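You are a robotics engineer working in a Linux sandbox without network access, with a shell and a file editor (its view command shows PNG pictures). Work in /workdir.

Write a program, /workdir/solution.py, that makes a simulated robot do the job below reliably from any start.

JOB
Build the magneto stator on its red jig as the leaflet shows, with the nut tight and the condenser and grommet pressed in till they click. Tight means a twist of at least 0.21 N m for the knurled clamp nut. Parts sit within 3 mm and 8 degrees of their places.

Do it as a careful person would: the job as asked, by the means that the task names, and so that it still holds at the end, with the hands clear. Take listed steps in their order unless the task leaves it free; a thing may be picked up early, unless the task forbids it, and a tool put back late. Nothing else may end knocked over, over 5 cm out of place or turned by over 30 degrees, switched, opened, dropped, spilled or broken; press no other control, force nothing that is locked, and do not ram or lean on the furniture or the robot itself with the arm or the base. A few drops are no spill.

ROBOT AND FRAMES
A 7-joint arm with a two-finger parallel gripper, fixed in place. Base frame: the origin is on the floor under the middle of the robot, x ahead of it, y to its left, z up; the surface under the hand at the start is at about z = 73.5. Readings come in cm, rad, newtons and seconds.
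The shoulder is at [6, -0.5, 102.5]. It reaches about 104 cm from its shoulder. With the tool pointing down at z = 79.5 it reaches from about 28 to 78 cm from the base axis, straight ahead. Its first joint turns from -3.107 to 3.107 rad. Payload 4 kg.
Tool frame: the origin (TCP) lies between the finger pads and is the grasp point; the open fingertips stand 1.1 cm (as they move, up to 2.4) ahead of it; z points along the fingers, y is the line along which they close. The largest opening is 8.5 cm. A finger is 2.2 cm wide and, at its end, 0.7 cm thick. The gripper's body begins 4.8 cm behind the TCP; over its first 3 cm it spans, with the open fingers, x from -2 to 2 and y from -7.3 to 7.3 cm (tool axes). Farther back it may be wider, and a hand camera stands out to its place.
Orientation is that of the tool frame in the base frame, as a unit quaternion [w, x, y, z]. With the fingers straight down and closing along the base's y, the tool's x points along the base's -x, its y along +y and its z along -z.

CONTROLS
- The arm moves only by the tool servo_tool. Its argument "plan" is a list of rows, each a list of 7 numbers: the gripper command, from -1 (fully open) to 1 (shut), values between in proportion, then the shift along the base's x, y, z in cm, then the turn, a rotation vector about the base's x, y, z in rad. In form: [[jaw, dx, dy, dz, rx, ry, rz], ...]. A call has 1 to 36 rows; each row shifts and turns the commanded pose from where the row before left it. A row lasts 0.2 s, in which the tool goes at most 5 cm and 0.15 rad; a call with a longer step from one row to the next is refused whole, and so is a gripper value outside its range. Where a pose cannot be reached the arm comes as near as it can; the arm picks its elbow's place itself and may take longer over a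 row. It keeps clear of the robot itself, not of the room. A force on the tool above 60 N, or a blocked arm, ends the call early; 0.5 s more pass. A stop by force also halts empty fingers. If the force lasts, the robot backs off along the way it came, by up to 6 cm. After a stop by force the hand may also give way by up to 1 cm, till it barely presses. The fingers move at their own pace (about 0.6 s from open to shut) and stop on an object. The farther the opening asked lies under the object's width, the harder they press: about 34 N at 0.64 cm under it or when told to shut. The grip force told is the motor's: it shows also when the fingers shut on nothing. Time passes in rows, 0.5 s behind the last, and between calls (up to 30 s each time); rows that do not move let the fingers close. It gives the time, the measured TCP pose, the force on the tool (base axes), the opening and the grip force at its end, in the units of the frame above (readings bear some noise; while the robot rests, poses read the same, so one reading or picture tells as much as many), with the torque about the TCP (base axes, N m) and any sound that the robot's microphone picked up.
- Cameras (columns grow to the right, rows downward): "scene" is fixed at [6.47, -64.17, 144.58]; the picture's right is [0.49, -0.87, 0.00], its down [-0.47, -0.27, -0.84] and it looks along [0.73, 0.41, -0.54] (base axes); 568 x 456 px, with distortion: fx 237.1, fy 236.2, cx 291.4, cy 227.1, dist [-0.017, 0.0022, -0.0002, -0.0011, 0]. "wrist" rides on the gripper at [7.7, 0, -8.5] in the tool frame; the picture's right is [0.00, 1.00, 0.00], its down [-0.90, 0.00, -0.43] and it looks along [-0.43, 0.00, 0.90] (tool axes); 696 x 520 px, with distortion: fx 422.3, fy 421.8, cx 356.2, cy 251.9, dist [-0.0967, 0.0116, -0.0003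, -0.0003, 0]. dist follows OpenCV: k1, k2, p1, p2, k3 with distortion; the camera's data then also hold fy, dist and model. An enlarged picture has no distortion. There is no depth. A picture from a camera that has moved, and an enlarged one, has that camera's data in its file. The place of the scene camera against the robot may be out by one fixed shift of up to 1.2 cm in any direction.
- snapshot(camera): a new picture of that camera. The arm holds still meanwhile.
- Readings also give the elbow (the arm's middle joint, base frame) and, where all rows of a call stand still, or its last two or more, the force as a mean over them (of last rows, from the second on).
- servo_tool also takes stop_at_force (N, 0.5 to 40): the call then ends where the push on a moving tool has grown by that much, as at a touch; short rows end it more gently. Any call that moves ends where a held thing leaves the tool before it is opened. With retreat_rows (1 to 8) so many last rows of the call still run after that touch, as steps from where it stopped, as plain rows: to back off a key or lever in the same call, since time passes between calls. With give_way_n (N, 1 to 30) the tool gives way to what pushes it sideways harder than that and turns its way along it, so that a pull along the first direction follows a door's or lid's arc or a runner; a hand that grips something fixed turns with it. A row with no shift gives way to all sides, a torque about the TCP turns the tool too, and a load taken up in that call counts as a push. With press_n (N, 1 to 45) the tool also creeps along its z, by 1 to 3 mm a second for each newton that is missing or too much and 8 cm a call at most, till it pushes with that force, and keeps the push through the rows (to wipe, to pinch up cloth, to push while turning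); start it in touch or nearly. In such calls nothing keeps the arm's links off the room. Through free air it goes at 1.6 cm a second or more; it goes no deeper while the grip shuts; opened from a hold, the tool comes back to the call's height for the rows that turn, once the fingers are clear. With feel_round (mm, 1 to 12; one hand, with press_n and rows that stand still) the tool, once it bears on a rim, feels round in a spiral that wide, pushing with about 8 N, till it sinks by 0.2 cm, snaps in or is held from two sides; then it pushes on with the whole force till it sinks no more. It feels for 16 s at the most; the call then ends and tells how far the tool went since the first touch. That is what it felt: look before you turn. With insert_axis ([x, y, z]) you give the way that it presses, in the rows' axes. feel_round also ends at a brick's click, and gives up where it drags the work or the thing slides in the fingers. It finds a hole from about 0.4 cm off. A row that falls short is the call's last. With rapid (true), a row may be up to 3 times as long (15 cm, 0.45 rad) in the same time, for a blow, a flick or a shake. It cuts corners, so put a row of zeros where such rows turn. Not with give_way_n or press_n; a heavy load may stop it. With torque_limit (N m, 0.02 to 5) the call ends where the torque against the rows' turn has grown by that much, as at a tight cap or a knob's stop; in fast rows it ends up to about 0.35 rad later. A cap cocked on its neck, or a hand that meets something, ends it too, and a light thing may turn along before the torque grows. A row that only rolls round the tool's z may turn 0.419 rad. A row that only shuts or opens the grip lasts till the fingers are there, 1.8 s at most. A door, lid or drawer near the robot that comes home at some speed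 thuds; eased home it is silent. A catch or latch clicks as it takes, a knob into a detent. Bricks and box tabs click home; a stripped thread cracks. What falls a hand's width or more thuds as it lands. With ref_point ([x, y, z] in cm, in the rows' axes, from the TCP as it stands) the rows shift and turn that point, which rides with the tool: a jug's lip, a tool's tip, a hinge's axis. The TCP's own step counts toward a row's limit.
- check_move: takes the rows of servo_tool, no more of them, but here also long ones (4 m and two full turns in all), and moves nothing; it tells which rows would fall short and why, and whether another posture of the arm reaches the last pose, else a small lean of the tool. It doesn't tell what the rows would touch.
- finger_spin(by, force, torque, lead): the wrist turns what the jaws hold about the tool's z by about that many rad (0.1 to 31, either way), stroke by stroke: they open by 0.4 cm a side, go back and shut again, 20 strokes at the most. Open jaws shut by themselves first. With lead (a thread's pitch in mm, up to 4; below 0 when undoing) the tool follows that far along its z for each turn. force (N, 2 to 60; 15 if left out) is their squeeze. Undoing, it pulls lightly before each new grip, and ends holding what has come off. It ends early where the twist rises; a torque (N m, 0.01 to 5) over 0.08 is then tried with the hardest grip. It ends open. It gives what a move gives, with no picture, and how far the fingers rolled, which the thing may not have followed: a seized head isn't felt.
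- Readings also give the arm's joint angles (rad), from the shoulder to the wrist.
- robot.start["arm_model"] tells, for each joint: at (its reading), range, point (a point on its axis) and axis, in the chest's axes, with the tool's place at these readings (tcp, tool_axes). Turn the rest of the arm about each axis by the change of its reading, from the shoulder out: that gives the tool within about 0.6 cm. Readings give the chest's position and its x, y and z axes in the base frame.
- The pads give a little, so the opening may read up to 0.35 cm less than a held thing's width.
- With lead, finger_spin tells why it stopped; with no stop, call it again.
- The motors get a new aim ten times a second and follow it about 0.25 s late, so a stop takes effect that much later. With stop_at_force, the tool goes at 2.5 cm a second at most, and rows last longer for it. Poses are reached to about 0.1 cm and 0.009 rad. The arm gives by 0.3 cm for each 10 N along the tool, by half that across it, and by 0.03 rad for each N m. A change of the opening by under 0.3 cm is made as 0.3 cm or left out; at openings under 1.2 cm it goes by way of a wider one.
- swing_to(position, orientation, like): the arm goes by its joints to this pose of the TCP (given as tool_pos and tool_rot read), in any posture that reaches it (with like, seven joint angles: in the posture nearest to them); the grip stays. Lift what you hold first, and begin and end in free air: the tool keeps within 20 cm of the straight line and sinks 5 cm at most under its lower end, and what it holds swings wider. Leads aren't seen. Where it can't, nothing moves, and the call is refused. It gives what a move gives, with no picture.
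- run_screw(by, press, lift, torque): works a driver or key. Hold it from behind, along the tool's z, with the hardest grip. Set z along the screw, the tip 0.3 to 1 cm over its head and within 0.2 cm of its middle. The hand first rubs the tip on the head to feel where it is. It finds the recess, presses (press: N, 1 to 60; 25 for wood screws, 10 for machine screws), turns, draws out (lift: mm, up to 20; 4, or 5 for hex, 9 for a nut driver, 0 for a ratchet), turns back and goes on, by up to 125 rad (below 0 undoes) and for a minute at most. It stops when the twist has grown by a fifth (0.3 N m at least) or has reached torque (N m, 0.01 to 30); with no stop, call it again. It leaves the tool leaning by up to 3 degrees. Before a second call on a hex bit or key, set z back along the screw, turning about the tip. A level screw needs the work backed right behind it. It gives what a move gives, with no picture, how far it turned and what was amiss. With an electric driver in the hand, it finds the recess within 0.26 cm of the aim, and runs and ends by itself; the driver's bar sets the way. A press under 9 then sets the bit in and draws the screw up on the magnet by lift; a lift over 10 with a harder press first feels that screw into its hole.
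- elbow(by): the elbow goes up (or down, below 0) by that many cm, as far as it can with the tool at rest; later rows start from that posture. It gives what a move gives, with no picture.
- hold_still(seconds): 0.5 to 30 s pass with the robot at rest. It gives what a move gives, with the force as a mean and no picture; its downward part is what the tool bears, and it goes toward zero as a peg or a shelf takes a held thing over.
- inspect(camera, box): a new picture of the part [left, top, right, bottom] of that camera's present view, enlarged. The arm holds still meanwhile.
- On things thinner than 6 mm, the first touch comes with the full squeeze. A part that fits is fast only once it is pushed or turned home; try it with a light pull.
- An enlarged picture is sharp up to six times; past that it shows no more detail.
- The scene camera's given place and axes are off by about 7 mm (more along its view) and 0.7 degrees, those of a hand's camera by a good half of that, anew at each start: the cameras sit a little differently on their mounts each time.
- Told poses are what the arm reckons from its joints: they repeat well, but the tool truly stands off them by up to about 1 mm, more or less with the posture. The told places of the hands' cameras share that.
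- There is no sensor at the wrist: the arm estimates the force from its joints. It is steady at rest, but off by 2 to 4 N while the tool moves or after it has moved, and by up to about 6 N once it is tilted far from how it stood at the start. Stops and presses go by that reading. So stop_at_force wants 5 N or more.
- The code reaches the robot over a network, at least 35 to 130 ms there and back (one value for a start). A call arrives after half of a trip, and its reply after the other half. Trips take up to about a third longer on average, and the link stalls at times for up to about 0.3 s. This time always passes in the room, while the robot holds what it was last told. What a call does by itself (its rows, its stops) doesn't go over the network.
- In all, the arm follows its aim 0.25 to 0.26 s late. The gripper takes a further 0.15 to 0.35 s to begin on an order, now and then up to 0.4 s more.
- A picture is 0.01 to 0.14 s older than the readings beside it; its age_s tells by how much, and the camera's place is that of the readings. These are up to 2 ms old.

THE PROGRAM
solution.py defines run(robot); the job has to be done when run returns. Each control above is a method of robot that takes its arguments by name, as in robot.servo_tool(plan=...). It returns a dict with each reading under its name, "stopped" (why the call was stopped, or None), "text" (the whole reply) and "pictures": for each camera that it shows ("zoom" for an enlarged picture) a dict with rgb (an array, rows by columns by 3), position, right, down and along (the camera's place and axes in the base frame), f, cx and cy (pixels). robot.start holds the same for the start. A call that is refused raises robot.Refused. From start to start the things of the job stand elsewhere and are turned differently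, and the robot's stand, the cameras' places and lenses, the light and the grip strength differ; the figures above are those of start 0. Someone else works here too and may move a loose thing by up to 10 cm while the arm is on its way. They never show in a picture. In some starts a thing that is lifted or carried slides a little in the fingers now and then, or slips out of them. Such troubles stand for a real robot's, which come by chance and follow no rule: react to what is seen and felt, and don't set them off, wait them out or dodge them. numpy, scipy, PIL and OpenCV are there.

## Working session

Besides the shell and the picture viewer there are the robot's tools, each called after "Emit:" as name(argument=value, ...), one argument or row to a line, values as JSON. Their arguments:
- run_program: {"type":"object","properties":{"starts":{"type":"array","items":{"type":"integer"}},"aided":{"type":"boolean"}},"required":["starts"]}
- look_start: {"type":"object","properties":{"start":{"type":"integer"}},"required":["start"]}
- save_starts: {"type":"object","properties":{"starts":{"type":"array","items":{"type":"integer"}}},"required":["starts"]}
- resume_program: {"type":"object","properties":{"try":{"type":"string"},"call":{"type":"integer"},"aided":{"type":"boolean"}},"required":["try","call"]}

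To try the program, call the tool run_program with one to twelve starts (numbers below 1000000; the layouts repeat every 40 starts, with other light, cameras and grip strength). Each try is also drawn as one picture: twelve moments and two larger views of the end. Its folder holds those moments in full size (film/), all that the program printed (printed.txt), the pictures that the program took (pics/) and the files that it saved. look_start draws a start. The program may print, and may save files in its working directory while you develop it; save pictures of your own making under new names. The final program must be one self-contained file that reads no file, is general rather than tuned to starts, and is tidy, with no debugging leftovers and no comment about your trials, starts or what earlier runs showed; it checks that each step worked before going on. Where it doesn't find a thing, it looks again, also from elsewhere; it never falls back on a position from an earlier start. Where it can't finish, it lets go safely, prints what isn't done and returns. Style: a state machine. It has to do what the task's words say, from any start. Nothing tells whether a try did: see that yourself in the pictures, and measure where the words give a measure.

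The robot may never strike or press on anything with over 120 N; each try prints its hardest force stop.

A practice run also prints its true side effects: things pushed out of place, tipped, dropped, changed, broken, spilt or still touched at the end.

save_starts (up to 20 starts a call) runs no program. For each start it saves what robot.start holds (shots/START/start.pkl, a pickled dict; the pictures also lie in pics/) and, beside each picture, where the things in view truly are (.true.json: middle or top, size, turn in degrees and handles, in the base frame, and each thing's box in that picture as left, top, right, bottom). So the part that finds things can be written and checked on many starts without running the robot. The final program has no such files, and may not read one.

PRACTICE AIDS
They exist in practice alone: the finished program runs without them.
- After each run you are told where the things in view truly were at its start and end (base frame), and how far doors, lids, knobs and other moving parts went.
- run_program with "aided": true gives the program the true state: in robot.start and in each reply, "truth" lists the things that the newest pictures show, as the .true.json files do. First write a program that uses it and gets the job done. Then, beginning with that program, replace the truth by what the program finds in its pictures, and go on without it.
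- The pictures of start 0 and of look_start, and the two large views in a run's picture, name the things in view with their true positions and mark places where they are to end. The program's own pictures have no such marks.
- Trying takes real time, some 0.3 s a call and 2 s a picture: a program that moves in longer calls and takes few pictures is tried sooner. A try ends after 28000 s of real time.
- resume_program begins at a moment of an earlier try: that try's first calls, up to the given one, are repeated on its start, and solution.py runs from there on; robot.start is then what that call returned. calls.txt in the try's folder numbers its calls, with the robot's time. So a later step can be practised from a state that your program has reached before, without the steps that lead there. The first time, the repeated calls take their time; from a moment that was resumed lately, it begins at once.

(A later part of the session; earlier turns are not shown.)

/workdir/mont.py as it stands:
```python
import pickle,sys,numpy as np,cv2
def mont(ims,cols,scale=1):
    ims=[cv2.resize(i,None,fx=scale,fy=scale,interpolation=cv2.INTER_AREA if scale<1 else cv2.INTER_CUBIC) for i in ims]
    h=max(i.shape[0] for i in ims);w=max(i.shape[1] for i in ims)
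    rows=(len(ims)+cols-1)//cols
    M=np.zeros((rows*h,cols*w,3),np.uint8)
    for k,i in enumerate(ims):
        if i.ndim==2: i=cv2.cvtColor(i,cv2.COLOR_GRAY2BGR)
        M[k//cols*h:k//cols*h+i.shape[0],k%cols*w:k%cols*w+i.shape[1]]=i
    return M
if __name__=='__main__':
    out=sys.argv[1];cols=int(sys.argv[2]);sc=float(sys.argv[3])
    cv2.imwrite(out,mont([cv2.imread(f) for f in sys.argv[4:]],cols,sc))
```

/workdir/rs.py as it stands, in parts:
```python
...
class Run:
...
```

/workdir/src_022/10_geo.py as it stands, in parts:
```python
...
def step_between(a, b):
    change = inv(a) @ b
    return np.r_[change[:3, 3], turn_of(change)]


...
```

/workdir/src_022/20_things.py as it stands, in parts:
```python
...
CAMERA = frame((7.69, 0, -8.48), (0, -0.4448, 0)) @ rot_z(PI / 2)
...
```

```bash
cd /workdir && cat src/70_job.py
```

```text
# ---------------------------------------------------------------- the job

NUT_TWIST = 0.3
CLICKERS = GROMMET, CONDENSER
SIDESTEPS = 0.08 * np.array([(0, -1), (1, 0), (-1, 0), (0, 1), (1, -1), (-1, -1), (1, 1), (-1, 1)])


class GiveUp(Exception):
    """The job can't be finished."""


class Setback(Exception):
    """A step went wrong and has to be tried again."""


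def red_patches(view, z):
    """Jig poses for the red patches in a view, with how far each is from the jig's size."""
    r, g, b = np.moveaxis(view.smooth + 4, 2, 0)
    red = ((r > 1.55 * g) & (g < 1.45 * b) & (r > 1.4 * b)).astype(np.uint8)
    count, label = cv2.connectedComponents(cv2.morphologyEx(red, cv2.MORPH_CLOSE, np.ones((5, 5))))
    patches = [np.argwhere(label == k)[:, ::-1] for k in range(1, count)]
    boxes = [cv2.minAreaRect(view.ground(uv, z)[:, :2].astype(np.float32)) for uv in patches if len(uv) > 40]
    return [(norm(np.array(sides) - 12), frame((*middle, z + 1.2), EZ * np.radians(angle)))
            for middle, sides, angle in boxes]


class Job:
    """The state machine: each state is a method that returns the next state."""

    def __init__(self, robot):
        self.arm = Arm(robot)
        self.eyes = Eyes(self.arm)
        self.rng = np.random.default_rng(0)
        self.bench = self.overview = self.seat = self.target = None
        self.part = self.grip = self.guess = self.lost_at = None
        self.tries, self.shunned, self.cramped, self.trouble = Counter(), [], [], ''
        self.reviewed = False

    def run(self):
        state = self.find_jig
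        while state:
            try:
                state = state()
            except (Setback, self.arm.robot.Refused) as setback:
                self.trouble, state = str(setback), self.recover
            except GiveUp as reason:
                self.trouble, state = str(reason), self.give_up

    def attempt(self, what, most):
        """Counts a try for the present seat; returns how many went before it."""
        self.tries[self.seat, what] += 1
        if self.tries[self.seat, what] > most:
            raise GiveUp(f'too many tries at {what}')
        return self.tries[self.seat, what] - 1

    # ------------------------------------------------------------ moving and looking

    def planner(self, target=None):
        return Planner(self.arm, self.bench, target)

    def held(self):
        return self.grip.part(self.arm.pose)

    def holds(self):
        return self.grip and abs(self.arm.width - self.grip.width + 0.1) < 0.45

    def check_hold(self):
        if self.grip and not self.holds():
            raise Setback('the part has left the fingers')

    def let_go(self, play=0.45):
        self.part, width, self.grip = self.held(), self.grip.width, None
        self.arm.grip(width + 2 * play)

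    def go(self, goal):
        """Travels to the goal, clear of everything."""
        load = apply(inv(self.grip.at), self.grip.kind.model.skin[0][::4]) if self.grip else NOTHING
        poses = self.planner().route(goal, load)
        if poses is None:
            raise Setback('no free way')
        if self.arm.follow(poses) and gap(self.arm.pose, goal)[0] > 0.25:
            self.arm.move(goal)
        self.check_hold()
        off, askew = gap(self.arm.pose, goal)
        if self.arm.stopped or off > 0.4 or askew > 0.06:
            raise Setback('the arm did not arrive')

    def rise(self, height):
        self.arm.move(moved(self.arm.aim, EZ * height), step=2.5)

    def withdraw(self):
        """Draws the held part out of its seat, if it is in there, and lifts it clear."""
        seat = self.target
        if seat.engages(self.held()):
            out = seat.run + 0.5 - seat.short(self.held())
            if self.arm.creep(moved(self.arm.aim, -seat.way * out), 25, 0.3):
                self.check_hold()
                return False
        self.arm.move(moved(self.arm.aim, 3 * EZ), step=1.0)
        self.check_hold()
        return True

    def look(self, point, radius, count=2, distance=24, whim=0.0):
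        """Views of the point from several sides; whim makes the choice of sides less regular."""
        self.arm.asked, views, planner = OPEN, [], self.planner()
        for _ in range(count):
            options = planner.outlooks(self.eyes, point, distance)
            costs = [cost + whim * self.rng.random() +
                     sum(12 * max(0.5 - norm(way - unit(v.eye - point)), 0) for v in views)
                     for cost, _, way in options]
            goal = next((options[k][1] for k in np.argsort(costs)[:12] if planner.route(options[k][1])), None)
            if goal is not None:
                self.go(goal)
                views.append(self.eyes.snap(point, radius))
        return views

    def refit_grip(self, view):
        """Measures how the held part sits in the fingers, where it may have slid."""
        view.width, part = self.grip.width, self.grip.part(view.tool)
        model, about = part.kind.model, moved(view.tool, part.middle - view.tool[:3, 3])
        swing = 1 / max(1, model.radius / 2)
        firm = Fit([view], model, part.pose, 0.3, (),
                   trust(part.pose, about, (0.12, 0.04, 0.05), (0.02, 0.06 * swing, 0.02)))
        slid = Fit([view], model, part.pose, 0.9, (),
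                   trust(part.pose, about, (0.4, 0.05, 0.4), (0.04, 0.3 * swing, 0.05)))
        fit = slid if slid.support > firm.support + 0.1 else firm
        if fit.support > 0.55:
            self.grip.at = inv(fit.pose) @ view.tool
        return fit.support > 0.55

    # ------------------------------------------------------------ getting to know the bench

    def find_jig(self):
        n = self.attempt('finding the jig', 9)
        bearing = (0, -0.6, 0.6)[n % 3] + 0.25 * (n // 3)
        point = np.r_[(self.arm.shoulder + apply(rot_z(bearing), (55 - 5 * (n // 3), 0, 0)))[:2], TABLE_TOP]
        self.arm.asked = OPEN
        self.arm.face_front()
        self.arm.move(self.eyes.viewpoint(point, bearing + 0.2, 46, 0.3))
        self.overview = self.eyes.snap()
        miss, self.guess = min(red_patches(self.overview, TABLE_TOP + 3), key=lambda p: p[0], default=(9, None))
        return self.calibrate if miss < 3 + n // 3 else self.find_jig

    def calibrate(self):
        jig, arm, eyes, views = self.guess, self.arm, self.eyes, []
        point = jig[:3, 3]
        bearing = np.arctan2(*(point - arm.shoulder)[1::-1])
        for yaw, slant, side in ((0.2, 0.15, -0.24), (0.2, 0.55, 0.24), (1.7, 0.45, 0),
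                                 (3.3, 0.15, 0.24), (3.3, 0.4, -0.24)):
            arm.move(eyes.viewpoint(point, bearing + yaw, 25.5, slant, side))
            views.append(eyes.snap(point, 7.5))
        held = trust(jig, jig, 1, (0.01, 0.01, 0.2))
        poses = [Fit(views, JIG, jig @ rot_z(k * PI / 2), 1.5, held=held).pose for k in range(4)]
        jig = max(poses, key=lambda pose: sum(
            np.log(sample(v.smooth, v.pixels(apply(pose @ TRIANGLE, [[[0, 0, 0]]])))[0, 0, 1] + 20) for v in views))
        arm.move(eyes.viewpoint(apply(jig, (-16, 0, TABLE_Z)), bearing + 1.7, 30, 0.1))
        finger_views = []
        for width in (5.0, 2.0):
            arm.grip(width)
            finger_views.append(eyes.snap(apply(arm.pose, (0, 0, 0.5)), 3.0))
        jig = eyes.calibrate(views, finger_views, jig)
        if Fit(views, JIG, jig, 0.05, held=trust(jig, jig, 0.002, 0.0005)).support < 0.75:
            return self.find_jig
        self.bench = Bench(jig, views)
        return self.survey

    def survey(self):
        """Looks over the whole bench, cell by cell; farther out from the third time on."""
        n, bench, seen = self.attempt('searching the bench', 4), self.bench, []
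        xs, ys = ((-15, 1, 17), (27, 9, -9, -27)) if n < 2 else ((-30, -13, 4, 20), range(45, -46, -18))
        for row, y in enumerate(ys):
            for x in xs[::-1 if row % 2 else 1]:
                point = apply(bench.jig.pose, (x, y, BOARD_Z))
                seen += [(view, point) for view in self.look(point, 11.5, 1, 36, n + bool(self.seat))]
        if not self.seat:
            bench.find_leaflet([self.overview] + [v for v, point in seen if apply(inv(bench.leaflet), point)[0] > -9])
        bench.loose = []
        for view, point in seen:
            bench.study([view], point, 12.5, afresh=False)
        return self.choose if self.seat else self.next_seat

    # ------------------------------------------------------------ getting a part

    def next_seat(self):
        seats = self.bench.seats
        self.seat = self.target = next((seat for seat in seats if not seat.filled), None)
        self.shunned, self.cramped, self.lost_at = [], [], None
        if not self.reviewed and self.seat in (None, next((s for s in seats if s.kind is PEG), None)):
            return self.review
        if not self.seat:
            return self.finish
        return self.check if self.seat.tried else self.choose

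    def choose(self):
        """Settles on the loose part to fetch next."""
        def merit(part):
            return (min(part.score / part.kind.model.radius ** 2, 5.5) + 0.5 * part.flips -
                    0.01 * norm(part.middle - self.arm.pose[:3, 3]) -
                    2 * sum(norm(part.middle - place) < 1 for place in self.cramped))

        right = [part for part in self.bench.loose if part.kind is self.seat.kind]
        if self.lost_at is not None or not right:
            return self.search
        self.part = max(right, key=merit)
        return self.locate

    def search(self):
        """Looks for a missing part: round where it was last, among doubtful finds, then everywhere."""
        self.attempt('finding it', 30)
        bench, point, self.lost_at = self.bench, self.lost_at, None
        if point is not None:
            point[2] = bench.jig.pose[2, 3] + BOARD_Z
            bench.study(self.look(point, 13, 1, 38, 1), point, 14)
            return self.choose
        wanted = Counter(seat.kind for seat in bench.seats if not seat.filled)
        found = Counter(part.kind for part in bench.loose)
        doubtful = [part for part in bench.loose + bench.lumps if part.views < 2 and self.seat.kind in part.rivals
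                    and (part in bench.lumps or found[part.kind] > wanted[part.kind])]
        if not doubtful:
            return self.survey
        part = min(doubtful, key=lambda part: part.score / part.kind.model.radius ** 2)
        part.views = 2
        bench.study(self.look(part.middle, part.kind.model.radius + 3.5), part.middle, part.kind.model.radius + 2)
        return self.choose

    def locate(self):
        """Takes a close look at the chosen part and at what lies round it."""
        n = self.attempt('looking at it', 60)
        kind, point, radius = self.part.kind, self.part.middle, self.part.kind.model.radius + 3
        views = self.look(point, radius + 0.5, 2, 22 + radius * 0.6, min(n / 4, 2))
        found = [part for part in self.bench.study(views, point, radius - 1) if part.kind is kind]
        if not found:
            self.lost_at = point
            return self.choose
        self.part = min(found, key=lambda part: norm(part.middle - point))
        return self.pick if norm(self.part.middle - point) < 2 else self.locate

    def pick(self):
        self.attempt('picking it up', 24)
        arm, part = self.arm, self.part
        planner = self.planner(part)
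        choice = planner.pick(part, self.seat if part.kind is self.seat.kind else None, self.shunned)
        choice = choice or planner.clutch(part, self.shunned)
        if not choice:
            return self.make_room
        grip, play = choice
        tool = part.pose @ grip.at
        up = unit(EZ - tool[2, 1] * tool[:3, 1])
        self.shunned.append(tool)
        arm.asked = grip.width + 2 * play
        self.go(moved(tool, 3.2 * up))
        view = self.eyes.snap(part.middle, part.kind.model.radius + 0.8)
        held = trust(part.pose, frame(part.middle), (0.08, 0.08, 0.01), (0.004, 0.004, 0.04))
        fit = Fit([view], part.kind.model, part.pose, 0.3, self.bench.standing()[1:], held)
        if fit.support < 0.5 or Part(part.kind, fit.pose).miss(part.pose)[0] > 0.35:
            return self.locate
        part.pose = Part(part.kind, fit.pose).like(part.pose)
        tool = part.pose @ grip.at
        arm.move(moved(tool, 2.2 * up))
        arm.creep(tool, 7, 0.3)
        if gap(arm.pose, tool)[0] > 0.25:
            raise Setback('the fingers met something')
        grip.at = stepped(grip.at, step_between(tool, arm.pose) * (1, 0, 1, 0, 1, 0))
        arm.grip(0)
        if not grip.square and arm.width > 1:
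            grip.width = arm.width
        self.grip, self.target = grip, self.seat
        self.bench.loose.remove(part)
        self.check_hold()
        if not self.withdraw():
            return self.insert
        self.shunned.pop()
        return self.carry

    def make_room(self):
        """Turns to another part of the kind, or to a neighbour that is in the fingers' way."""
        n, part = self.attempt('making room to grip it', 12), self.part
        self.cramped.append(part.middle)
        near = [other for other in self.bench.loose if other is not part and
                norm(other.middle - part.middle) < other.kind.model.radius + part.kind.model.radius + 1 + n]
        near = [other for other in near if all(norm(other.middle - place) > 1 for place in self.cramped)]
        if not near or part.kind is not self.seat.kind:
            return self.choose
        self.part = min(near, key=lambda other: norm(other.middle - part.middle) - other.kind.model.radius)
        return self.locate

    def carry(self):
        """Takes the held part over its seat if it can go in as it is held."""
        self.attempt('carrying it', 24)
        planner, grip = self.planner(), self.grip
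        entry = planner.entry([self.seat], grip) or planner.entry(self.bench.stopovers(grip.kind), grip)
        if not entry:
            return self.set_down
        seat, pose = entry
        self.target = seat
        self.go(moved(pose, EZ * (2.6 if seat.kind in COILS else 1.2) - seat.way * (seat.run + 0.3)) @ grip.at)
        return self.align

    def set_down(self):
        """Puts the held part on a free spot, as near to upright as the grip allows."""
        arm, grip = self.arm, self.grip
        rest = self.planner().rest_pose(grip, self.seat if grip.kind is self.seat.kind else None)
        if not rest:
            raise Setback('no free spot')
        pose, drop = rest
        pose = moved(pose, EZ * drop)
        self.go(moved(pose, 2 * EZ) @ grip.at)
        self.refit_grip(self.eyes.snap(self.held().middle, grip.kind.model.radius + 0.9))
        pose = Part(grip.kind, pose).like(self.held().pose)
        arm.move(moved(pose, 0.7 * EZ) @ grip.at)
        arm.creep(moved(pose, EZ * (0 if drop > 0.2 else -0.4)) @ grip.at, 5, 0.08)
        self.check_hold()
        return self.leave

    def leave(self):
        """Lets go of a part that is to be picked up again."""
        self.let_go()
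        self.rise(4)
        self.bench.loose.append(self.part)
        return self.locate if self.part.kind is self.seat.kind else self.choose

    # ------------------------------------------------------------ building it in

    def align(self):
        """Brings the held part to the mouth of its seat, by views that show them both."""
        arm, seat, grip = self.arm, self.target, self.grip
        for n in range(4):
            view = self.eyes.snap(self.held().middle - EZ * (n == 0), max(grip.kind.model.radius, 3.2) + 0.5)
            if not self.refit_grip(view):
                self.withdraw()
                return self.set_down
            self.bench.refit([view], seat.carrier, [grip.part(view.tool).solid])
            pose = seat.like(self.held().pose)
            tool = moved(pose, -seat.way * (seat.run + 0.3)) @ grip.at
            off, askew = gap(arm.aim, tool)
            if n == 0:
                if self.planner().seat_costs(seat, pose, grip.at[None], grip.width, 0, 0.15) == np.inf:
                    self.rise(2)
                    return self.carry if self.attempt('finding room for the fingers', 9) % 2 == 0 else self.set_down
                arm.move(moved(tool, EZ * (arm.aim[2, 3] - tool[2, 3])))
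            touched = arm.creep(tool, 7, 0.4)
            self.check_hold()
            if touched:
                raise Setback('the part met something')
            if off < 0.12 and askew < 0.03:
                break
        return self.insert

    def enter(self):
        """Slides the held part into its seat, seeking the way in where it catches; False if none is found."""
        arm, seat = self.arm, self.target
        beyond = 0.25 if seat.kind is NUT or not seat.spare else 0
        end = moved(seat.like(self.held().pose), seat.way * (beyond - seat.spare)) @ self.grip.at
        arm.creep(end, 7, 0.1)
        for aside in SIDESTEPS if seat.kind in COILS else ():
            if self.holds() and not seat.takes(self.held()):
                aim = moved(end, seat.pose[:3, 1:3] @ aside)
                arm.move(moved(aim, -seat.way * (seat.run + 0.2 - seat.spare)), step=0.5)
                arm.creep(aim, 7, 0.1)
        if self.holds() and not seat.takes(self.held()) and seat.kind not in COILS:
            arm.feel()
            self.check_hold()
            self.refit_grip(self.eyes.snap(self.held().middle, seat.kind.model.radius + 0.9))
        self.check_hold()
        return seat.takes(self.held())

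    def insert(self):
        arm, seat = self.arm, self.target
        n, arm.clicked = self.attempt('fitting it', 9), False
        if not self.enter() and self.withdraw():
            return self.set_down if n % 3 == 2 else self.carry
        if seat is not self.seat:
            return self.leave
        seat.tried = True
        if seat.kind is NUT:
            return self.tighten
        if seat.kind in CLICKERS:
            self.click_home()
        self.let_go(0.3)
        if seat.kind in COILS:
            arm.move(moved(arm.aim, -seat.way * 2.3), step=1.2)
            return self.push_coil
        self.rise(5)
        seat.locked = seat.kind in CLICKERS and arm.clicked
        return self.check

    def click_home(self):
        """Presses harder and harder till the part clicks, then eases off."""
        for force in (22, 29, 36, 43):
            if not self.arm.bear_down(force) or self.arm.clicked:
                break
        self.arm.bear_down(8)

    def push_coil(self):
        """Pushes the coil home with a finger on either side of its pole."""
        arm, seat = self.arm, self.seat
        n = self.attempt('pushing it home', 5)
        yaw, arm.asked = np.arctan2(seat.way[1], seat.way[0]), 1.95
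        home = seat.middle - seat.way * 1.85 + EZ * (tip(arm.asked) - 0.25)
        start = self.planner().handiest([upright(home - seat.way * (seat.run - 0.6), yaw + a) for a in (0, PI)])
        self.go(moved(start, 2.5 * EZ))
        if arm.creep(start, 7, 0.5):
            raise Setback('the fingers met something')
        arm.creep(moved(start, seat.way * seat.run), 7 + 3 * n, 0.15)
        arm.move(moved(arm.aim, -seat.way * 0.5))
        self.rise(5)
        return self.check

    def press(self):
        """Pushes the part down into its seat with the fingertips."""
        arm, seat = self.arm, self.seat
        n = self.attempt('pressing it in', 4)
        arm.asked = 0
        top = apply(self.part.pose, seat.kind.model.corners)[:, 2].max() + tip(0)
        tool = self.planner().handiest([upright((*seat.middle[:2], top), yaw) for yaw in np.arange(12) * PI / 6])
        self.go(moved(tool, EZ))
        arm.clicked = seat.locked
        arm.creep(moved(tool, -0.5 * EZ), 6, 0.12)
        if seat.kind in CLICKERS:
            self.click_home()
        else:
            arm.bear_down(8 + 6 * n)
        self.rise(5)
        seat.locked = seat.kind in CLICKERS and arm.clicked
        return self.check

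    def tighten(self):
        """Spins the nut down, and makes sure that it takes the twist."""
        arm, seat, width = self.arm, self.seat, NUT.pinches[0][1]
        self.attempt('tightening it', 4)
        self.grip, lowest = None, seat.middle[2] - 0.35 + tip(width)
        for n in range(6):
            arm.call('finger_spin', by=31, force=20, torque=NUT_TWIST + 0.05, lead=1.25)
            firm, arm.asked = 'twist' in str(arm.stopped), width + 1.4
            arm.move(upright((*seat.middle[:2], max(lowest, arm.pose[2, 3] - 0.35)), yaw_and_lean(arm.pose)[0]))
            if firm or n > 2:
                arm.grip(0)
                seat.locked = arm.meets_twist(NUT_TWIST)
                arm.grip(width + 1.4)
                if seat.locked:
                    break
        self.rise(5)
        return self.check

    def check(self):
        """Looks whether the part sits in its seat, and if not, what it needs."""
        seat, bench = self.seat, self.bench
        n = self.attempt('checking it', 16)
        for whim in (min(n, 2), 3, 3):
            views = self.look(seat.middle, max(seat.kind.model.radius, 3.5) + 0.5, 2, 24, whim)
            self.bench.refit(views, seat.carrier, [seat.solid])
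            self.part = bench.seated(views, seat)
            if self.part:
                break
        else:
            seat.tried, self.lost_at = False, seat.middle
            return self.choose
        short = seat.short(self.part)
        if seat.kind in CLICKERS:
            seat.locked |= short < 0.1 and self.tries[seat, 'pressing it in'] > 1
        if short < 0.22 and (seat.locked or seat.kind not in (NUT, *CLICKERS)):
            if seat.kind.is_wide:
                seat.pose = moved(self.part.pose, seat.way * short)
            seat.filled, self.reviewed = True, False
            return self.next_seat
        if seat.kind in COILS:
            return self.push_coil
        if seat.kind not in (PLATE, CORE, WASHER, NUT):
            return self.press
        bench.loose.append(self.part)
        seat.tried = False
        return self.pick

    def review(self):
        """Looks the stator over from all round: what no longer sits right is checked again."""
        self.attempt('looking the stator over', 5)
        bench = self.bench
        views = self.look(bench.jig.pose[:3, 3] + 2 * EZ, 8.5, 3, 27)
        for carrier in bench.seats[1::-1]:
            bench.refit(views, carrier, [])
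        for seat in bench.seats:
            if seat.filled and not seat.kind.is_wide and seat.kind is not WASHER:
                part = bench.seated(views, seat)
                seat.filled = bool(part) and seat.short(part) < 0.25
        self.reviewed = True
        return self.next_seat

    # ------------------------------------------------------------ setbacks and endings

    def recover(self):
        self.attempt(f'getting on after "{self.trouble}"', 10)
        if self.holds():
            return self.carry if self.withdraw() else self.insert
        if self.grip:
            self.lost_at, self.grip = self.held().middle, None
        self.rise(4)
        if not self.seat:
            return self.find_jig if not self.bench else self.next_seat if self.bench.loose else self.survey
        return self.check if self.seat.tried else self.choose

    def give_up(self):
        with suppress(Setback, self.arm.robot.Refused):
            if self.holds() and self.withdraw():
                self.set_down()
        with suppress(self.arm.robot.Refused):
            if self.holds():
                self.arm.creep(moved(self.arm.aim, -20 * EZ), 5, 0.2)
                self.let_go()
            self.rise(8)
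        left = [seat.kind.name for seat in self.bench.seats if not seat.filled] if self.bench else ['everything']
        print(f'Stopped: {self.trouble}. Not done: {", ".join(left) or "the last check"}.')

    def finish(self):
        self.rise(5)
        print('The stator is built.')


def run(robot):
    Job(robot).run()
```

```bash
cd /workdir && cat mk.sh probes/debug.py rs.py pv.py ev.sh lg.sh; ls runs | tail -30; df -h . | tail -1; free -m; nproc
```

```text
#!/bin/bash
cd /workdir; cat src/*.py probes/debug.py > solution.py; [ -n "$1" ] && echo "$1" >> solution.py; python3 -m pyflakes solution.py 2>/dev/null; python3 -c "import ast;ast.parse(open('solution.py').read())"


# ======== development harness (not part of the final program)
import os, time, re, pickle, traceback
np.set_printoptions(suppress=True, precision=2, linewidth=200)
_START = int(re.findall(r'start(\d+)', os.getcwd())[-1]) if re.findall(r'start(\d+)', os.getcwd()) else -1
_LOG = open('log.txt', 'w', buffering=1)
_T = dict(t=0.0, n=0, pic=0, calls=0, t0=time.time(), job=None)
def log(*a): print('%6.1f' % _T['t'], *a, file=_LOG)
def _jig(p):
    j = _T['job']
    return apply(inv(j.bench.jig.pose), p) if j and j.bench else np.asarray(p)
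_KEYS = set()
class _Robot:
    def __init__(s, r): s.r, s.start, s.Refused = r, r.start, r.Refused
    def __getattr__(s, name):
        def call(**k):
            _T['calls'] += 1
            r = getattr(s.r, name)(**k)
            if name in ('inspect', 'snapshot'): return r
            _T['t'] = r.get('time_s', _T['t'])
            o = {a: (np.round(b, 2) if a == 'insert_axis' else b) for a, b in k.items() if a != 'plan'}
            tx = r['text']
            extra = ' | '.join(l for l in tx.split('\n') if l.strip() and not re.match(r'(time_s|tool_pos|tool_rot|contact_force|moment|grip_width|finger_force|joint angles|elbow|chest)', l))
            if 'tool_pos' in r:
                log('    #%d %s %d' % (_T['calls'], name[:6], len(k.get('plan', []))), o or '', _jig(r['tool_pos']), 'F', np.round(r['contact_force'], 0), 'w', r['grip_width'], 'e%.0f' % r['elbow'][2], 'q7 %.1f' % r['joint angles'][6], extra[:420])
            return r
        return call
_fit0 = Fit.__init__
def _fit(self, views, model, pose, reach, others=(), held=None):
    import sys
    who = sys._getframe(1).f_code.co_name
    _fit0(self, views, model, pose, reach, others, held)
    if who in ('polish', 'calibrate', '<listcomp>', 'find_leaflet', 'lay_flat', '<genexpr>'): return
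    _T['n'] += 1
    a, b = apply(pose, model.middle), apply(self.pose, model.middle)
    R = views[0].tool[:3, :3] if who == 'refit_grip' else np.eye(3)
    log('   fit%d %s sup %.2f seen %.0f' % (_T['n'], who, self.support, self.seen), 'shift', (b - a) @ R, 'turn', np.degrees(turn_of(self.pose @ inv(pose)) @ R).round(1))
    ims = []
    for v, e, sc in zip(views, self.edges, self.scores):
        im = (255 * (v.rgb[..., ::-1] / 255.) ** 0.8).astype(np.uint8).copy()
        for (u, w), s in zip(e.uv, sc): cv2.circle(im, (int(u * 8), int(w * 8)), 9, (0, 255, 0) if s > .15 else (0, 0, 255), -1, cv2.LINE_AA, 3)
        cv2.putText(im, '%d %s' % (_T['n'], who), (5, 25), 0, 0.9, (0, 255, 255), 2); ims.append(cv2.resize(im, (696, 520)))
    os.makedirs('fit', exist_ok=True); cv2.imwrite('fit/%03d.jpg' % _T['n'], np.hstack(ims[:2]))
Fit.__init__ = _fit
def _desc(p): return '%s %s t%.0f s%.0f/%.2f' % (p.kind.name, _jig(p.middle).round(1), np.degrees(np.arccos(np.clip(p.pose[2, 2], -1, 1))), getattr(p, 'score', 0), getattr(p, 'support', 0))
_study0 = Bench.study
def _study(self, views, point, radius, *a, **k):
    r = _study0(self, views, point, radius, *a, **k)
    if r or len(views) > 1: log('   study', '; '.join(_desc(p) for p in r))
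    return r
Bench.study = _study
_pick0 = Planner.pick
def _pick(self, part, seat, *a, **k):
    r = _pick0(self, part, seat, *a, **k)
    if r and 'least' not in k:
        g = r[0]; pin = [q for q in part.kind.pinches if q[1] == g.width][0]; o = apply(inv(g.at), pin[0][:3, 3]); T = part.pose @ g.at
        log('   plan w%.2f tilt%.0f cam%s u%.2f d%.2f play%.2f' % (g.width, np.degrees(tilt_of(T)), 'hi' if T[2, 0] > 0 else 'lo', o[0], tip(g.width) - o[2], r[1]))
    return r
Planner.pick = _pick
_cl0 = Planner.clutch
def _cl(self, part, *a):
    r = _cl0(self, part, *a); log('   clutch', r and ('w%.2f tilt%.0f' % (r[0].width, np.degrees(tilt_of(part.pose @ r[0].at))), r[0].at[:3, 1])); return r
Planner.clutch = _cl
def _wrap(name):
    f = getattr(Job, name)
    def g(self):
        log(name.upper(), self.seat.kind.name if self.seat else '', self.trouble if name in ('recover', 'give_up') else '', 'p%d' % _T['pic'], '(real %.0f cpu %.0f)' % (time.time() - _T['t0'], time.process_time()) if name == 'next_seat' else '')
        _dump()
        if _T['t'] > 2500: raise RuntimeError('time cap')
        r = f(self)
        return r
    g.__name__ = name
    setattr(Job, name, g)
for _n, _f in list(vars(Job).items()):
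    if callable(_f) and _f.__code__.co_argcount == 1 and _n not in ('run', 'held', 'check_hold', 'holds', 'withdraw', 'enter', 'click_home'): _wrap(_n)
_snap0 = Eyes.snap
def _snap(self, *a, **k):
    v = _snap0(self, *a, **k); _T['pic'] += 1
    j = _T['job']; _VIEWS.append((_T['pic'], _T['t'], v.pose, v.tool, v.width))
    return v
_VIEWS = []
Eyes.snap = _snap
def _dump():
    j = _T['job']
    if j.bench:
        B = j.bench
        _STATES.append(dict(t=_T['t'], pic=_T['pic'], jig=B.jig.pose, leaflet=B.leaflet, colour=B.colour, mount=j.eyes.mount, loose=[(p.kind.name, p.pose) for p in B.loose], lumps=[(p.kind.name, p.pose) for p in B.lumps],
            seats=[(s.kind.name, s.at, s.filled) for s in B.seats], seat=B.seats.index(j.seat) if j.seat else None, part=j.part and (j.part.kind.name, j.part.pose), grip=j.grip and (j.grip.kind.name, j.grip.at, j.grip.width), tool=j.arm.pose, roll=j.arm.roll))
        pickle.dump(dict(states=_STATES, views=_VIEWS), open('state.pkl', 'wb'))
_STATES = []
_SKIP = {}
_ns = Job.next_seat
def _next(self):
    if not hasattr(self, 'cut'):
        self.cut = True; log('   loose', Counter(p.kind.name for p in self.bench.loose), 'lumps', [_desc(p) for p in self.bench.lumps])
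        self.bench.seats = [s for k, s in enumerate(self.bench.seats) if k not in _SKIP.get(_START, ())]
    return _ns(self)
Job.next_seat = _next
def run(robot):
    job = _T['job'] = Job(_Robot(robot))
    try:
        job.run()
    except Exception as e:
        log(traceback.format_exc()); print(repr(e)[:150])
    print('filled', sum(s.filled for s in job.bench.seats) if job.bench else 0, 'sim %.0f real %.0f cpu %.0f' % (_T['t'], time.time() - _T['t0'], time.process_time()))
"""Replay of a run's state.pkl: R=Run('013_start4'); R.view(n); B,arm,S=R.at(t)"""
from dev import *
import time
KN={k.name:k for k in KINDS}
class Run:
    def __init__(s,r):
        s.r=r; d=pickle.load(open(f'runs/{r}/state.pkl','rb')); s.states=d['states']; s.views={v[0]:v for v in d['views']}
        s.files=sorted(glob.glob(f'runs/{r}/pics/*zoom.png'),key=lambda f:int(os.path.basename(f).split('_')[0])); s.start=int(r.split('start')[1])
    def view(s,n):
        _,t,pose,tool,w=s.views[n]; return View(loadpic(s.files[n-1]),pose,tool,w)
    def at(s,t,k=-1):
        S=[x for x in s.states if x['t']<=t+0.06]; S=[x for x in S if x['t']==S[-1]['t']][k]
        B=Bench.__new__(Bench); B.jig=Part(Kind('jig',JIG,[],[]),S['jig']); B.colour=S['colour']; B.leaflet=S['leaflet']
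        full=leaflet_steps(B.jig); B.seats=[]; i=0
        for name,at,filled in S['seats']:
            while full[i].kind.name!=name: i+=1
            full[i].at,full[i].filled=at,filled; B.seats.append(full[i]); i+=1
        B.rack=[Seat(PEG,Seat(Kind('rack',FIXTURES,[],[]),B.jig,shift(),0),at,1.25,.7,tilt=MOST_TILT) for at in RACK_HOLES]
        B.loose=[Part(KN[n],T) for n,T in S['loose']]; B.lumps=[Part(KN[n],T) for n,T in S['lumps']]
        class FR: start=pickle.load(open('shots/0/start.pkl','rb'))
        arm=Arm(FR); arm.pose=arm.aim=S['tool']; arm.roll=S['roll']
        S=dict(S); S['seat']=None if S['seat'] is None else B.seats[S['seat']]
        if S['part']: S['part']=next((p for p in B.loose if np.allclose(p.pose,S['part'][1])),Part(KN[S['part'][0]],S['part'][1]))
        if S['grip']: S['grip']=Grip(KN[S['grip'][0]],*S['grip'][1:])
        return B,arm,S
def desc(B,p): return '%s %s t%.0f s%.1f/%.2f'%(p.kind.name,apply(inv(B.jig.pose),p.middle).round(1),np.degrees(np.arccos(np.clip(p.pose[2,2],-1,1))),p.score,p.support)
"""pv.py cols scale crop run:n,n ... -> v/a.png ; n = picture number in the log (pN), fN = fit picture"""
import sys,glob,os,cv2
from mont import mont
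ims=[]; c=float(sys.argv[3])
for a in sys.argv[4:]:
    r,ns=a.split(':'); fs=sorted(glob.glob(f'runs/{r}/pics/*zoom.png'),key=lambda f:int(os.path.basename(f).split('_')[0]))
    for n in ns.split(','):
        im=cv2.imread(f'runs/{r}/fit/{int(n[1:]):03d}.jpg')[:,:696] if n[0]=='f' else cv2.resize(cv2.imread(fs[int(n)-1]),(696,520))
        im=im[int(260*(1-c)):int(260*(1+c)),int(348*(1-c)):int(348*(1+c))].copy(); cv2.putText(im,n,(4,im.shape[0]-8),0,0.8,(255,255,255),2); ims.append(im)
cv2.imwrite('v/a.png',mont(ims,int(sys.argv[1]),float(sys.argv[2])))
#!/bin/bash
# ev.sh run... : compact state sequence per seat; only lines that differ from the plain sequence
for r in "$@"; do python3 - "$r" <<'P'
import sys,re
r=sys.argv[1]; cur=None; out=[]
ab={'CHOOSE':'c','LOCATE':'l','PICK':'p','CARRY':'y','ALIGN':'a','INSERT':'i','CHECK':'k','PUSH_COIL':'u','TIGHTEN':'t','PRESS':'P','SET_DOWN':'D','LEAVE':'v','REVIEW':'r','SEARCH':'S','SURVEY':'V','MAKE_ROOM':'M','NEXT_SEAT':'','FIND_JIG':'j','CALIBRATE':'b','FINISH':'f','NUDGE':'N'}
for l in open(f'/workdir/runs/{r}/log.txt'):
    m=re.match(r'\s*([\d.]+) ([A-Z_]{4,}) (.*?)\s*p\d+',l)
    if m:
        t,s,k=m.groups()
        if s=='NEXT_SEAT' or cur is None: cur=[float(t),'','']; out.append(cur)
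        if s in ab: cur[2]+=ab[s]; cur[1]=cur[1] or (k if s!='NEXT_SEAT' else '')
        else: cur[2]+='[%s %s]'%(s[:3],' '.join(k.split()[-3:]))
    elif 'since the first touch' in l and '#' in l: cur[2]+='~'
    elif 'heard' in l and '#' in l: cur[2]+='<%s>'%re.search(r'heard: ([\w ,]+)',l).group(1).strip()
    elif 'Error' in l: cur[2]+=l.strip()
plain=('clpyaik','clpyaiuk','clpyaitk','clpyai<snap>k','clpyai<click>k','r','f','jbV','')
print(r,'|',' | '.join('%.0f %s %s'%(t,k[:6],s) for t,k,s in out if s not in plain))
P
done
#!/bin/bash
# lg.sh run from to [grep -v pattern]
sed -E 's/ ?\|? ?joints allow a turn[^]]*\]//; s/mean force: [^]]*\]//; s/; the commanded pose now lies.*got//; s/the force on the tool changed by as much as was asked/FORCE/; s/\{.stop_at_force.: ([0-9]+)\}/sf\1/; s/servo_ //; s/  +/ /g' /workdir/runs/$1/log.txt | awk -v a=${2:-0} -v b=${3:-99999} '$1+0>=a && $1+0<=b'
013_start2
013_start3
013_start4
013_start5
014_start2
014_start36
015_start10
015_start12
015_start14
015_start2
015_start6
015_start7
015_start8
015_start9
016_start7
017_start7
018_start7
019_start7
020_start7
021_start7
022_start11
022_start13
022_start15
022_start16
022_start17
022_start18
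022_start19
022_start20
022_start6
022_start8
/dev/vda        252G  5.2G   77G   7% /
               total        used        free      shared  buff/cache   available
Mem:            3984         327        3709          13         143        3656
Swap:              0           0           0
2
```

```bash
cd /workdir && cat dev.py q2.py q3.py q4.py q6.py | head -220
```

```text
import glob,json,os,sys,pickle
_g=globals()
for _f in sorted(glob.glob('/workdir/src/*.py')):
    exec(compile(open(_f).read(),_f,'exec'),_g)
from mont import mont
def loadpic(f):
    d=json.load(open(f[:-4]+'.json')); d['rgb']=cv2.imread(f)[...,::-1].copy(); return d
np.set_printoptions(suppress=True,precision=3,linewidth=160)
def draw(view,edges=(),scores=(),gamma=0.8):
    im=(255*(view.rgb[...,::-1]/255.)**gamma).astype(np.uint8).copy()
    for e,sc in zip(edges,scores):
        for (u,w),s in zip(e.uv,sc): cv2.circle(im,(int(u*8),int(w*8)),8,(0,255,0) if s>.15 else (0,0,255),-1,cv2.LINE_AA,3)
    return im
def over(view,things,gamma=0.8,reach=3):
    E=[Edges(view,m,p,reach,()) for m,p in things]
    return draw(view,E,[e.match(np.zeros(6),1.5)[1] for e in E],gamma)
def truth(s):
    th={}
    for c in ('scene','wrist'):
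        for t in json.load(open(f'/workdir/shots/{s%40}/pics/000_{c}.true.json'))['things']: th[(t['name'],tuple(t['centre']))]=t
    return list(th.values())
def load(d,mount=None):
    D=pickle.load(open(d+'/data.pkl','rb')); m=D['mount'] if mount is None else mount
    for k in ('first','cal','fing','sur','close'):
        L=[]
        for e in D[k]:
            v=View(dict(rgb=cv2.imdecode(e['png'],1),f=e['f'],cx=e['cx'],cy=e['cy']),e['tool']@m,e['tool'],e['width']); v.e=e; L.append(v)
        D[k]=L
    return D
def pfit(make,P,items,free,reaches=(0.4,0.25,0.15,0.1,0.06,0.04,0.03),psig=0.3):
    """items: dicts views,T,held (6 sigmas),others"""
    P0=dict(P)
    for reach in reaches:
        M=make(P); dM=[]
        for k in free:
            for e in (1e-5,-1e-5):
                M2=make({**P,k:P[k]+e})
                if len(M2.pts)==len(M.pts): break
            dM.append((M2.pts-M.pts)/e)
        nf=len(free); n=nf+6*len(items); S=[]
        H0=np.diag(np.r_[[psig]*nf,np.concatenate([it['held'] for it in items])]**-2.0)
        for j,it in enumerate(items):
            for v in it['views']:
                px=max(3,reach*v.scale(apply(it['T'],M.middle)*0+v.ground(v.size/2,it['T'][2,3])))
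                E=Edges(v,M,it['T'],px,[*v.fingers(),*it.get('others',())])
                if not len(E.uv): continue
                E.jacobian=np.c_[np.array([(E.jacobian[:,:3]*d[E.idx]).sum(1) for d in dM]).T.reshape(len(E.uv),nf),E.jacobian]
                ch=np.zeros((nf+6,n)); ch[:nf,:nf]=np.eye(nf); ch[nf:,nf+6*j:nf+6*j+6]=np.eye(6); S.append((E,px,ch))
        home=np.zeros(n); home[:nf]=[(P0[k]-P[k])/psig**2 for k in free]
        x=best_step(S,H0,home,False)
        for j,k in enumerate(free): P[k]+=x[j]
        for j,it in enumerate(items): it['T']=stepped(it['T'],x[nf+6*j:nf+6*j+6])
    sc=np.concatenate([E.match(ch@x,1.5)[1] for E,_,ch in S])
    print('support',(sc>.15).mean().round(2),{k:round(float(P[k]),3) for k in free})
    return P
SETS=sorted(os.path.dirname(d) for d in glob.glob('/workdir/runs/0[01]*/data.pkl'))
NAMES={'stator back plate':'plate','six pole core':'core','thick clamp washer':'washer','knurled clamp nut':'nut','copper lighting coil':'copper coil','green charge coil':'green coil','blue battery coil':'blue coil','white locking peg':'peg','yellow terminal block':'terminal block','black pulse pickup':'pickup','black cable grommet':'grommet','silver condenser':'condenser'}
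def pairs(D):
    out={}
    for v in D['close']:
        t=v.e['thing']; out.setdefault((t['name'],tuple(t['centre'])),(t,[]))[1].append(v)
    return [(NAMES[t['name']],t,vs) for t,vs in out.values() if t['name'] in NAMES]
"""q2.py kind run... : replay the locate steps for that kind"""
from rs import *
import re
for r in sys.argv[2:]:
    R=Run(r); L=open(f'runs/{r}/log.txt').read().split('\n'); cnt=0
    for i,l in enumerate(L):
        m=re.match(r'\s*([\d.]+) LOCATE (.*?)\s+p(\d+)',l)
        if m and m.group(2).startswith(sys.argv[1]):
            t,n=float(m.group(1)),int(m.group(3)); old=next(x for x in L[i:] if 'study' in x)
            B,arm,S=R.at(t); p=S['part']; rad=p.kind.model.radius+3
            f=B.study([R.view(n+1),R.view(n+2)],p.middle,rad-1)
            print(r,t,'p%d'%(n+1),'; '.join(desc(B,x) for x in f),' <<',old.split('study')[1][:110]); cnt+=1
            if cnt>3: break
from rs import *
for r in sys.argv[1:]:
    R=Run(r); J0=R.states[0]['jig']; last=None; print(r)
    for S in R.states:
        B,arm,s=R.at(S['t'])
        row=[]
        for P in (B.jig,B.seats[0],B.seats[1]):
            d=inv(J0)@P.pose; row+=[d[0,3],d[1,3],np.degrees(np.arctan2(d[1,0],d[0,0]))]
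        row=np.array(row)
        if last is None or (abs(row-last)/np.tile([0.12,0.12,0.7],3)).max()>1:
            print('  %.0f %s'%(S['t'],s['seat'].kind.name if s['seat'] else ''),row.round(2)); last=row
from rs import *
import re
def vec(s): return np.array([float(x) for x in s.split()])
for r in sys.argv[1:]:
    R=Run(r); L=open(f'runs/{r}/log.txt').read().split('\n')
    for i,l in enumerate(L):
        m=re.match(r'\s*([\d.]+) INSERT (.*?coil)\s+p(\d+)',l)
        if m:
            t=float(m.group(1)); B,arm,S=R.at(t); seat=S['seat']; g=S['grip']
            F=inv(seat.pose)@B.jig.pose
            held=g.part(arm.pose); off=held.middle-arm.pose[:3,3]
            out=[apply(inv(seat.pose),held.middle)]
            for x in L[i+1:i+3]:
                mm=re.search(r'\[([^\]]*)\] F \[([^\]]*)\] w',x)
                if 'stop_at_force' in x or 'feel' in x: out.append(apply(inv(seat.pose),apply(B.jig.pose,vec(mm.group(1)))+off))
            ang=np.degrees(turn_of(inv(seat.pose)@held.like(seat.pose)))
            print(r[4:],'%4.0f'%t,'w%.1f t%2.0f'%(g.width,np.degrees(tilt_of(arm.pose))),'ang',ang.round(1),*[o.round(2) for o in out],'FEEL' if len(out)>2 else '')
"""q6.py run... : replay all locate/search steps; print those whose result differs from the log"""
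from rs import *
import re
for r in sys.argv[1:]:
    R=Run(r); L=open(f'runs/{r}/log.txt').read().split('\n'); cnt=0; t0=time.time()
    for i,l in enumerate(L):
        m=re.match(r'\s*([\d.]+) LOCATE (.*?)\s+p(\d+)',l)
        if m:
            t,n=float(m.group(1)),int(m.group(3)); old=next(x for x in L[i:] if 'study' in x).split('study')[1]
            B,arm,S=R.at(t); p=S['part']; rad=p.kind.model.radius+3
            f=B.study([R.view(n+1),R.view(n+2)],p.middle,rad-1); cnt+=1
            O=[(a.strip(),np.array(b.split(),float),float(c)) for a,b,c in re.findall(r'([a-z ]+) \[([^\]]*)\] t(\d+)',old)]
            def same(x,o):
                tl=np.degrees(np.arccos(np.clip(x.pose[2,2],-1,1)))
                return x.kind.name==o[0] and norm(apply(inv(B.jig.pose),x.middle)-o[1])<0.25 and (abs(tl-o[2])<12 or x.kind in COILS or x.kind is WASHER)
            if len(f)!=len(O) or not all(any(same(x,o) for o in O) for x in f):
                print(r,t,'p%d'%(n+1),'; '.join(desc(B,x) for x in f),' <<',old[:150])
    print(r,cnt,'%.0fs'%(time.time()-t0))
```

```bash
cd /workdir && cat > q7.py <<'E'
from rs import *
for r in sys.argv[1:]:
    R=Run(r); S=R.states[0]; m=step_between(CAMERA,S['mount']); J=S['jig']
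    print(r,'mount',m[:3].round(2),np.degrees(m[3:]).round(2),'jig',J[:3,3].round(2),'tilt',np.degrees(J[2,:2]).round(2),'yaw %.1f'%np.degrees(np.arctan2(J[1,0],J[0,0])))
E
python3 q7.py $(ls runs | grep -E '^0(15|22)_'); ./ev.sh 022_start20 022_start16; ./lg.sh 022_start20 0 60 | cut -c1-200
```

```text
015_start10 mount [ 0.12 -0.29  0.56] [ 0.36 -0.63  0.62] jig [63.03  7.02 77.45] tilt [ 0.11 -0.01] yaw -0.1
015_start12 mount [ 0.07 -0.09 -0.09] [ 0.39  0.17 -0.35] jig [58.02 11.98 77.56] tilt [ 0.04 -0.06] yaw -0.0
015_start14 mount [ 0.16 -0.12  0.05] [0.31 0.08 0.28] jig [63.05  2.02 77.51] tilt [ 0.08 -0.01] yaw 0.1
015_start2 mount [ 0.17  0.24 -0.01] [ 0.51  0.17 -0.2 ] jig [58.   16.95 77.51] tilt [ 0.09 -0.22] yaw -0.1
015_start6 mount [0.11 0.09 0.  ] [-0.09  0.17  0.02] jig [62.91 12.07 77.47] tilt [-0.06  0.11] yaw -0.1
015_start7 mount [ 0.18  0.32 -0.07] [-0.02  0.27  0.16] jig [58.    6.96 77.54] tilt [ 0.05 -0.02] yaw 0.1
015_start8 mount [-0.29  0.07  0.67] [ 0.17 -0.1   0.18] jig [63.01  6.97 77.59] tilt [ 0.02 -0.09] yaw -0.1
015_start9 mount [-0.24  0.26  0.27] [-0.09  0.43 -0.25] jig [58.01  2.04 77.53] tilt [0.03 0.12] yaw -0.0
022_start11 mount [-0.14  0.34  0.72] [ 0.37  0.09 -0.11] jig [57.92  7.05 77.53] tilt [-0.06  0.03] yaw -0.1
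022_start13 mount [-0.17 -0.19  0.02] [0.34 0.17 0.24] jig [58.05 11.95 77.62] tilt [ 0.05 -0.1 ] yaw -0.0
022_start15 mount [-0.47 -0.15  0.08] [ 0.12 -0.09 -0.02] jig [58.04 16.97 77.64] tilt [ 0.1  -0.04] yaw -0.2
022_start16 mount [-0.02 -0.21 -0.2 ] [-0.06  0.47  0.  ] jig [57.93 -2.98 77.56] tilt [-0.  0.] yaw 0.1
022_start17 mount [-0.22 -0.26  0.56] [-0.25  0.08  0.12] jig [58.1  17.   77.52] tilt [0.09 0.19] yaw -0.1
022_start18 mount [-0.05 -0.07  0.4 ] [ 0.09 -0.04  0.12] jig [63.05 11.98 77.57] tilt [ 0.08 -0.08] yaw -0.0
022_start19 mount [0.   0.3  0.67] [ 0.2  -0.34  0.13] jig [58.   -3.09 77.55] tilt [ 0.04 -0.08] yaw -0.1
022_start20 mount [-0.09  0.37  0.05] [-0.7  -0.08 -0.01] jig [63.15 17.   77.57] tilt [-0.14  0.21] yaw 0.0
022_start6 mount [0.13 0.09 0.  ] [-0.07  0.1   0.1 ] jig [62.95 12.06 77.51] tilt [-0.07  0.07] yaw -0.2
022_start8 mount [-0.29  0.07  0.67] [ 0.17 -0.12  0.2 ] jig [63.02  6.97 77.61] tilt [ 0.03 -0.09] yaw -0.1
022_start20 | 52 back p clpyai~k | 122 core clpyai~k | 169 washer clpyai~k | 430 blue c clpyaiyaiyaiDvlpyaiyaiyaiDvlpyaiyaiyaiDvlpyai[GIV at fitting it]D
022_start16 | 0  jbjbV | 516 copper clpyDvlpyaiuk | 650 copper clpyaiyaiuk | 755 copper clpyDvlpyaiyaiyaiDvlpyDvlpyaiuk | 1000 peg clpyai~k | 1053 peg clpyaivlpyaivlpyai~k | 1189 peg clpyaivlpyaik | 1249 peg clpyaivlpyaik | 1314 peg clpyai~k | 1363 termin clpyDvlpyDvlpyaik | 1494 gromme clpyDvlpyai<snap>k | 1557 conden clpyDvlpyDvlpyai<snap>k
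 0.0 FIND_JIG p0 
 1.7 #1 5 [ 55.2 -1.17 108.95] F [-2. -1. 0.] w 8.53 e138 q7 3.0
 1.7 CALIBRATE p1 
 4.0 #3 7 [68.29 13.32 93.69] F [-2. 1. 0.] w 8.53 e124 q7 3.1
 5.8 #5 5 [54.56 19.44 90.36] F [-1. 2. 0.] w 8.53 e130 q7 2.7
 13.7 #7 36 [63.13 13.8 92.15] F [-2. 1. -2.] w 8.53 e133 q7 -1.2
 14.7 #8 2 [63.42 13.53 92.25] F [-3. 0. -0.] w 8.53 e133 q7 -1.3
 18.2 #10 14 [61.16 9.52 93.8 ] F [ 0. -1. 1.] w 8.53 e135 q7 0.1
 19.7 #12 4 [61.33 22.75 92.08] F [-1. -2. -2.] w 8.53 e132 q7 -0.1
 24.6 #14 14 [44.71 21.11 94.73] F [-1. -2. -0.] w 8.53 e141 q7 -1.6
 25.8 #15 1 [44.71 21.11 94.7 ] F [-1. -2. -0.] w 5.04 e141 q7 -1.6 
 27.3 #17 1 [44.71 21.11 94.7 ] F [-1. -2. -0.] w 2.04 e141 q7 -1.6 
 27.3 SURVEY p8 
 29.9 #19 4 [-16.38 13.05 17.98] F [-2. 0. -1.] w 8.53 e139 q7 -1.6
 31.9 #21 6 [-2.49 13.48 18.04] F [-1. 2. 0.] w 8.53 e131 q7 -1.6
 34.5 #23 9 [ 5.07 13.43 14.6 ] F [-1. 1. 0.] w 8.53 e127 q7 -2.1
 36.5 #25 6 [ 4.56 2.54 18.05] F [-0. 2. -0.] w 8.53 e128 q7 -2.2
 38.1 #27 4 [-2.89 -1.74 18.95] F [-0. 0. 1.] w 8.53 e135 q7 -2.1
 39.8 #29 4 [-8.69 -3.31 18.1 ] F [ 0. -0. 0.] w 8.53 e139 q7 -1.9
 42.1 #31 7 [-21.2 -18.57 18.91] F [ 1. -1. -2.] w 8.53 e144 q7 -2.0
 44.1 #33 6 [ -5.66 -18.24 18.95] F [-1. -2. -1.] w 8.53 e138 q7 -2.0
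 45.9 #35 5 [ 3.41 -12.31 17.95] F [-0. 0. 0.] w 8.53 e132 q7 -2.2
 47.9 #37 6 [ 2.96 -27.07 17.92] F [-1. 0. 0.] w 8.53 e131 q7 -2.1
 49.9 #39 5 [ -8.27 -33.78 18.93] F [-1. 1. 0.] w 8.53 e138 q7 -2.0
 52.1 #41 6 [-24.66 -33.27 18.87] F [-1. -0. -2.] w 8.53 e143 q7 -1.9
 52.1 study washer [-6.5 27.5 -2.2] t0 s28/0.96; pickup [-8.8 16. -2.5] t90 s6/0.88; washer [-4.9 18.3 -2.9] t0 s5/0.89
 52.1 study back plate [ 7. 23.6 -2.5] t0 s623/0.94
 52.1 study nut [ 7. 9.3 -2.4] t0 s41/0.96; peg [ 8.8 0.8 -1.9] t0 s10/0.98; peg [13.7 9.1 -2. ] t0 s11/0.93
 52.1 study core [-5.2 14.1 -2.1] t0 s181/0.85
 52.1 study copper coil [-15.5 -8.7 -3.1] t0 s32/1.00; peg [-5.7 -8.7 -1.9] t0 s11/0.91; peg [-7.8 -3. -2. ] t0 s11/0.92
 52.1 study green coil [ -0.8 -15.5 -1.9] t0 s25/0.98; terminal block [ 12.6 -15.2 -2. ] t0 s7/0.98
 52.1 study copper coil [ 17.4 -21.1 -3.3] t90 s37/0.94
 52.1 study copper coil [ 14.9 -26. -1.8] t0 s33/0.93; condenser [ 7.3 -22.9 -2.2] t90 s19/0.78
 52.1 study blue coil [-11.3 -25. -1.9] t0 s26/0.92; pickup [ -1. -22.5 -2.2] t0 s24/1.00; grommet [ -7.3 -29.8 -2.2] t0 s16/0.91; peg [ -2.6 -34.2 -3. ] t0 s10/0.86; peg [ 2.5 -32.5 -3. ] t0 s11/0.92
 52.1 study copper coil [-14.3 -29.1 -3.4] t90 s38/0.99
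 52.1 loose Counter({'peg': 6, 'copper coil': 4, 'washer': 1, 'back plate': 1, 'nut': 1, 'core': 1, 'green coil': 1, 'terminal block': 1, 'condenser': 1, 'blue coil': 1, 'pickup': 1, 'grommet': 1}) lu
 52.1 NEXT_SEAT p20 (real 148 cpu 25)
 52.1 CHOOSE back plate p20 
 52.1 LOCATE back plate p20 
```

```bash
cd /workdir && python3 pv.py 4 0.5 1 022_start20:1,2,3,4,5,6,7,8
```

```text
(no output)
```

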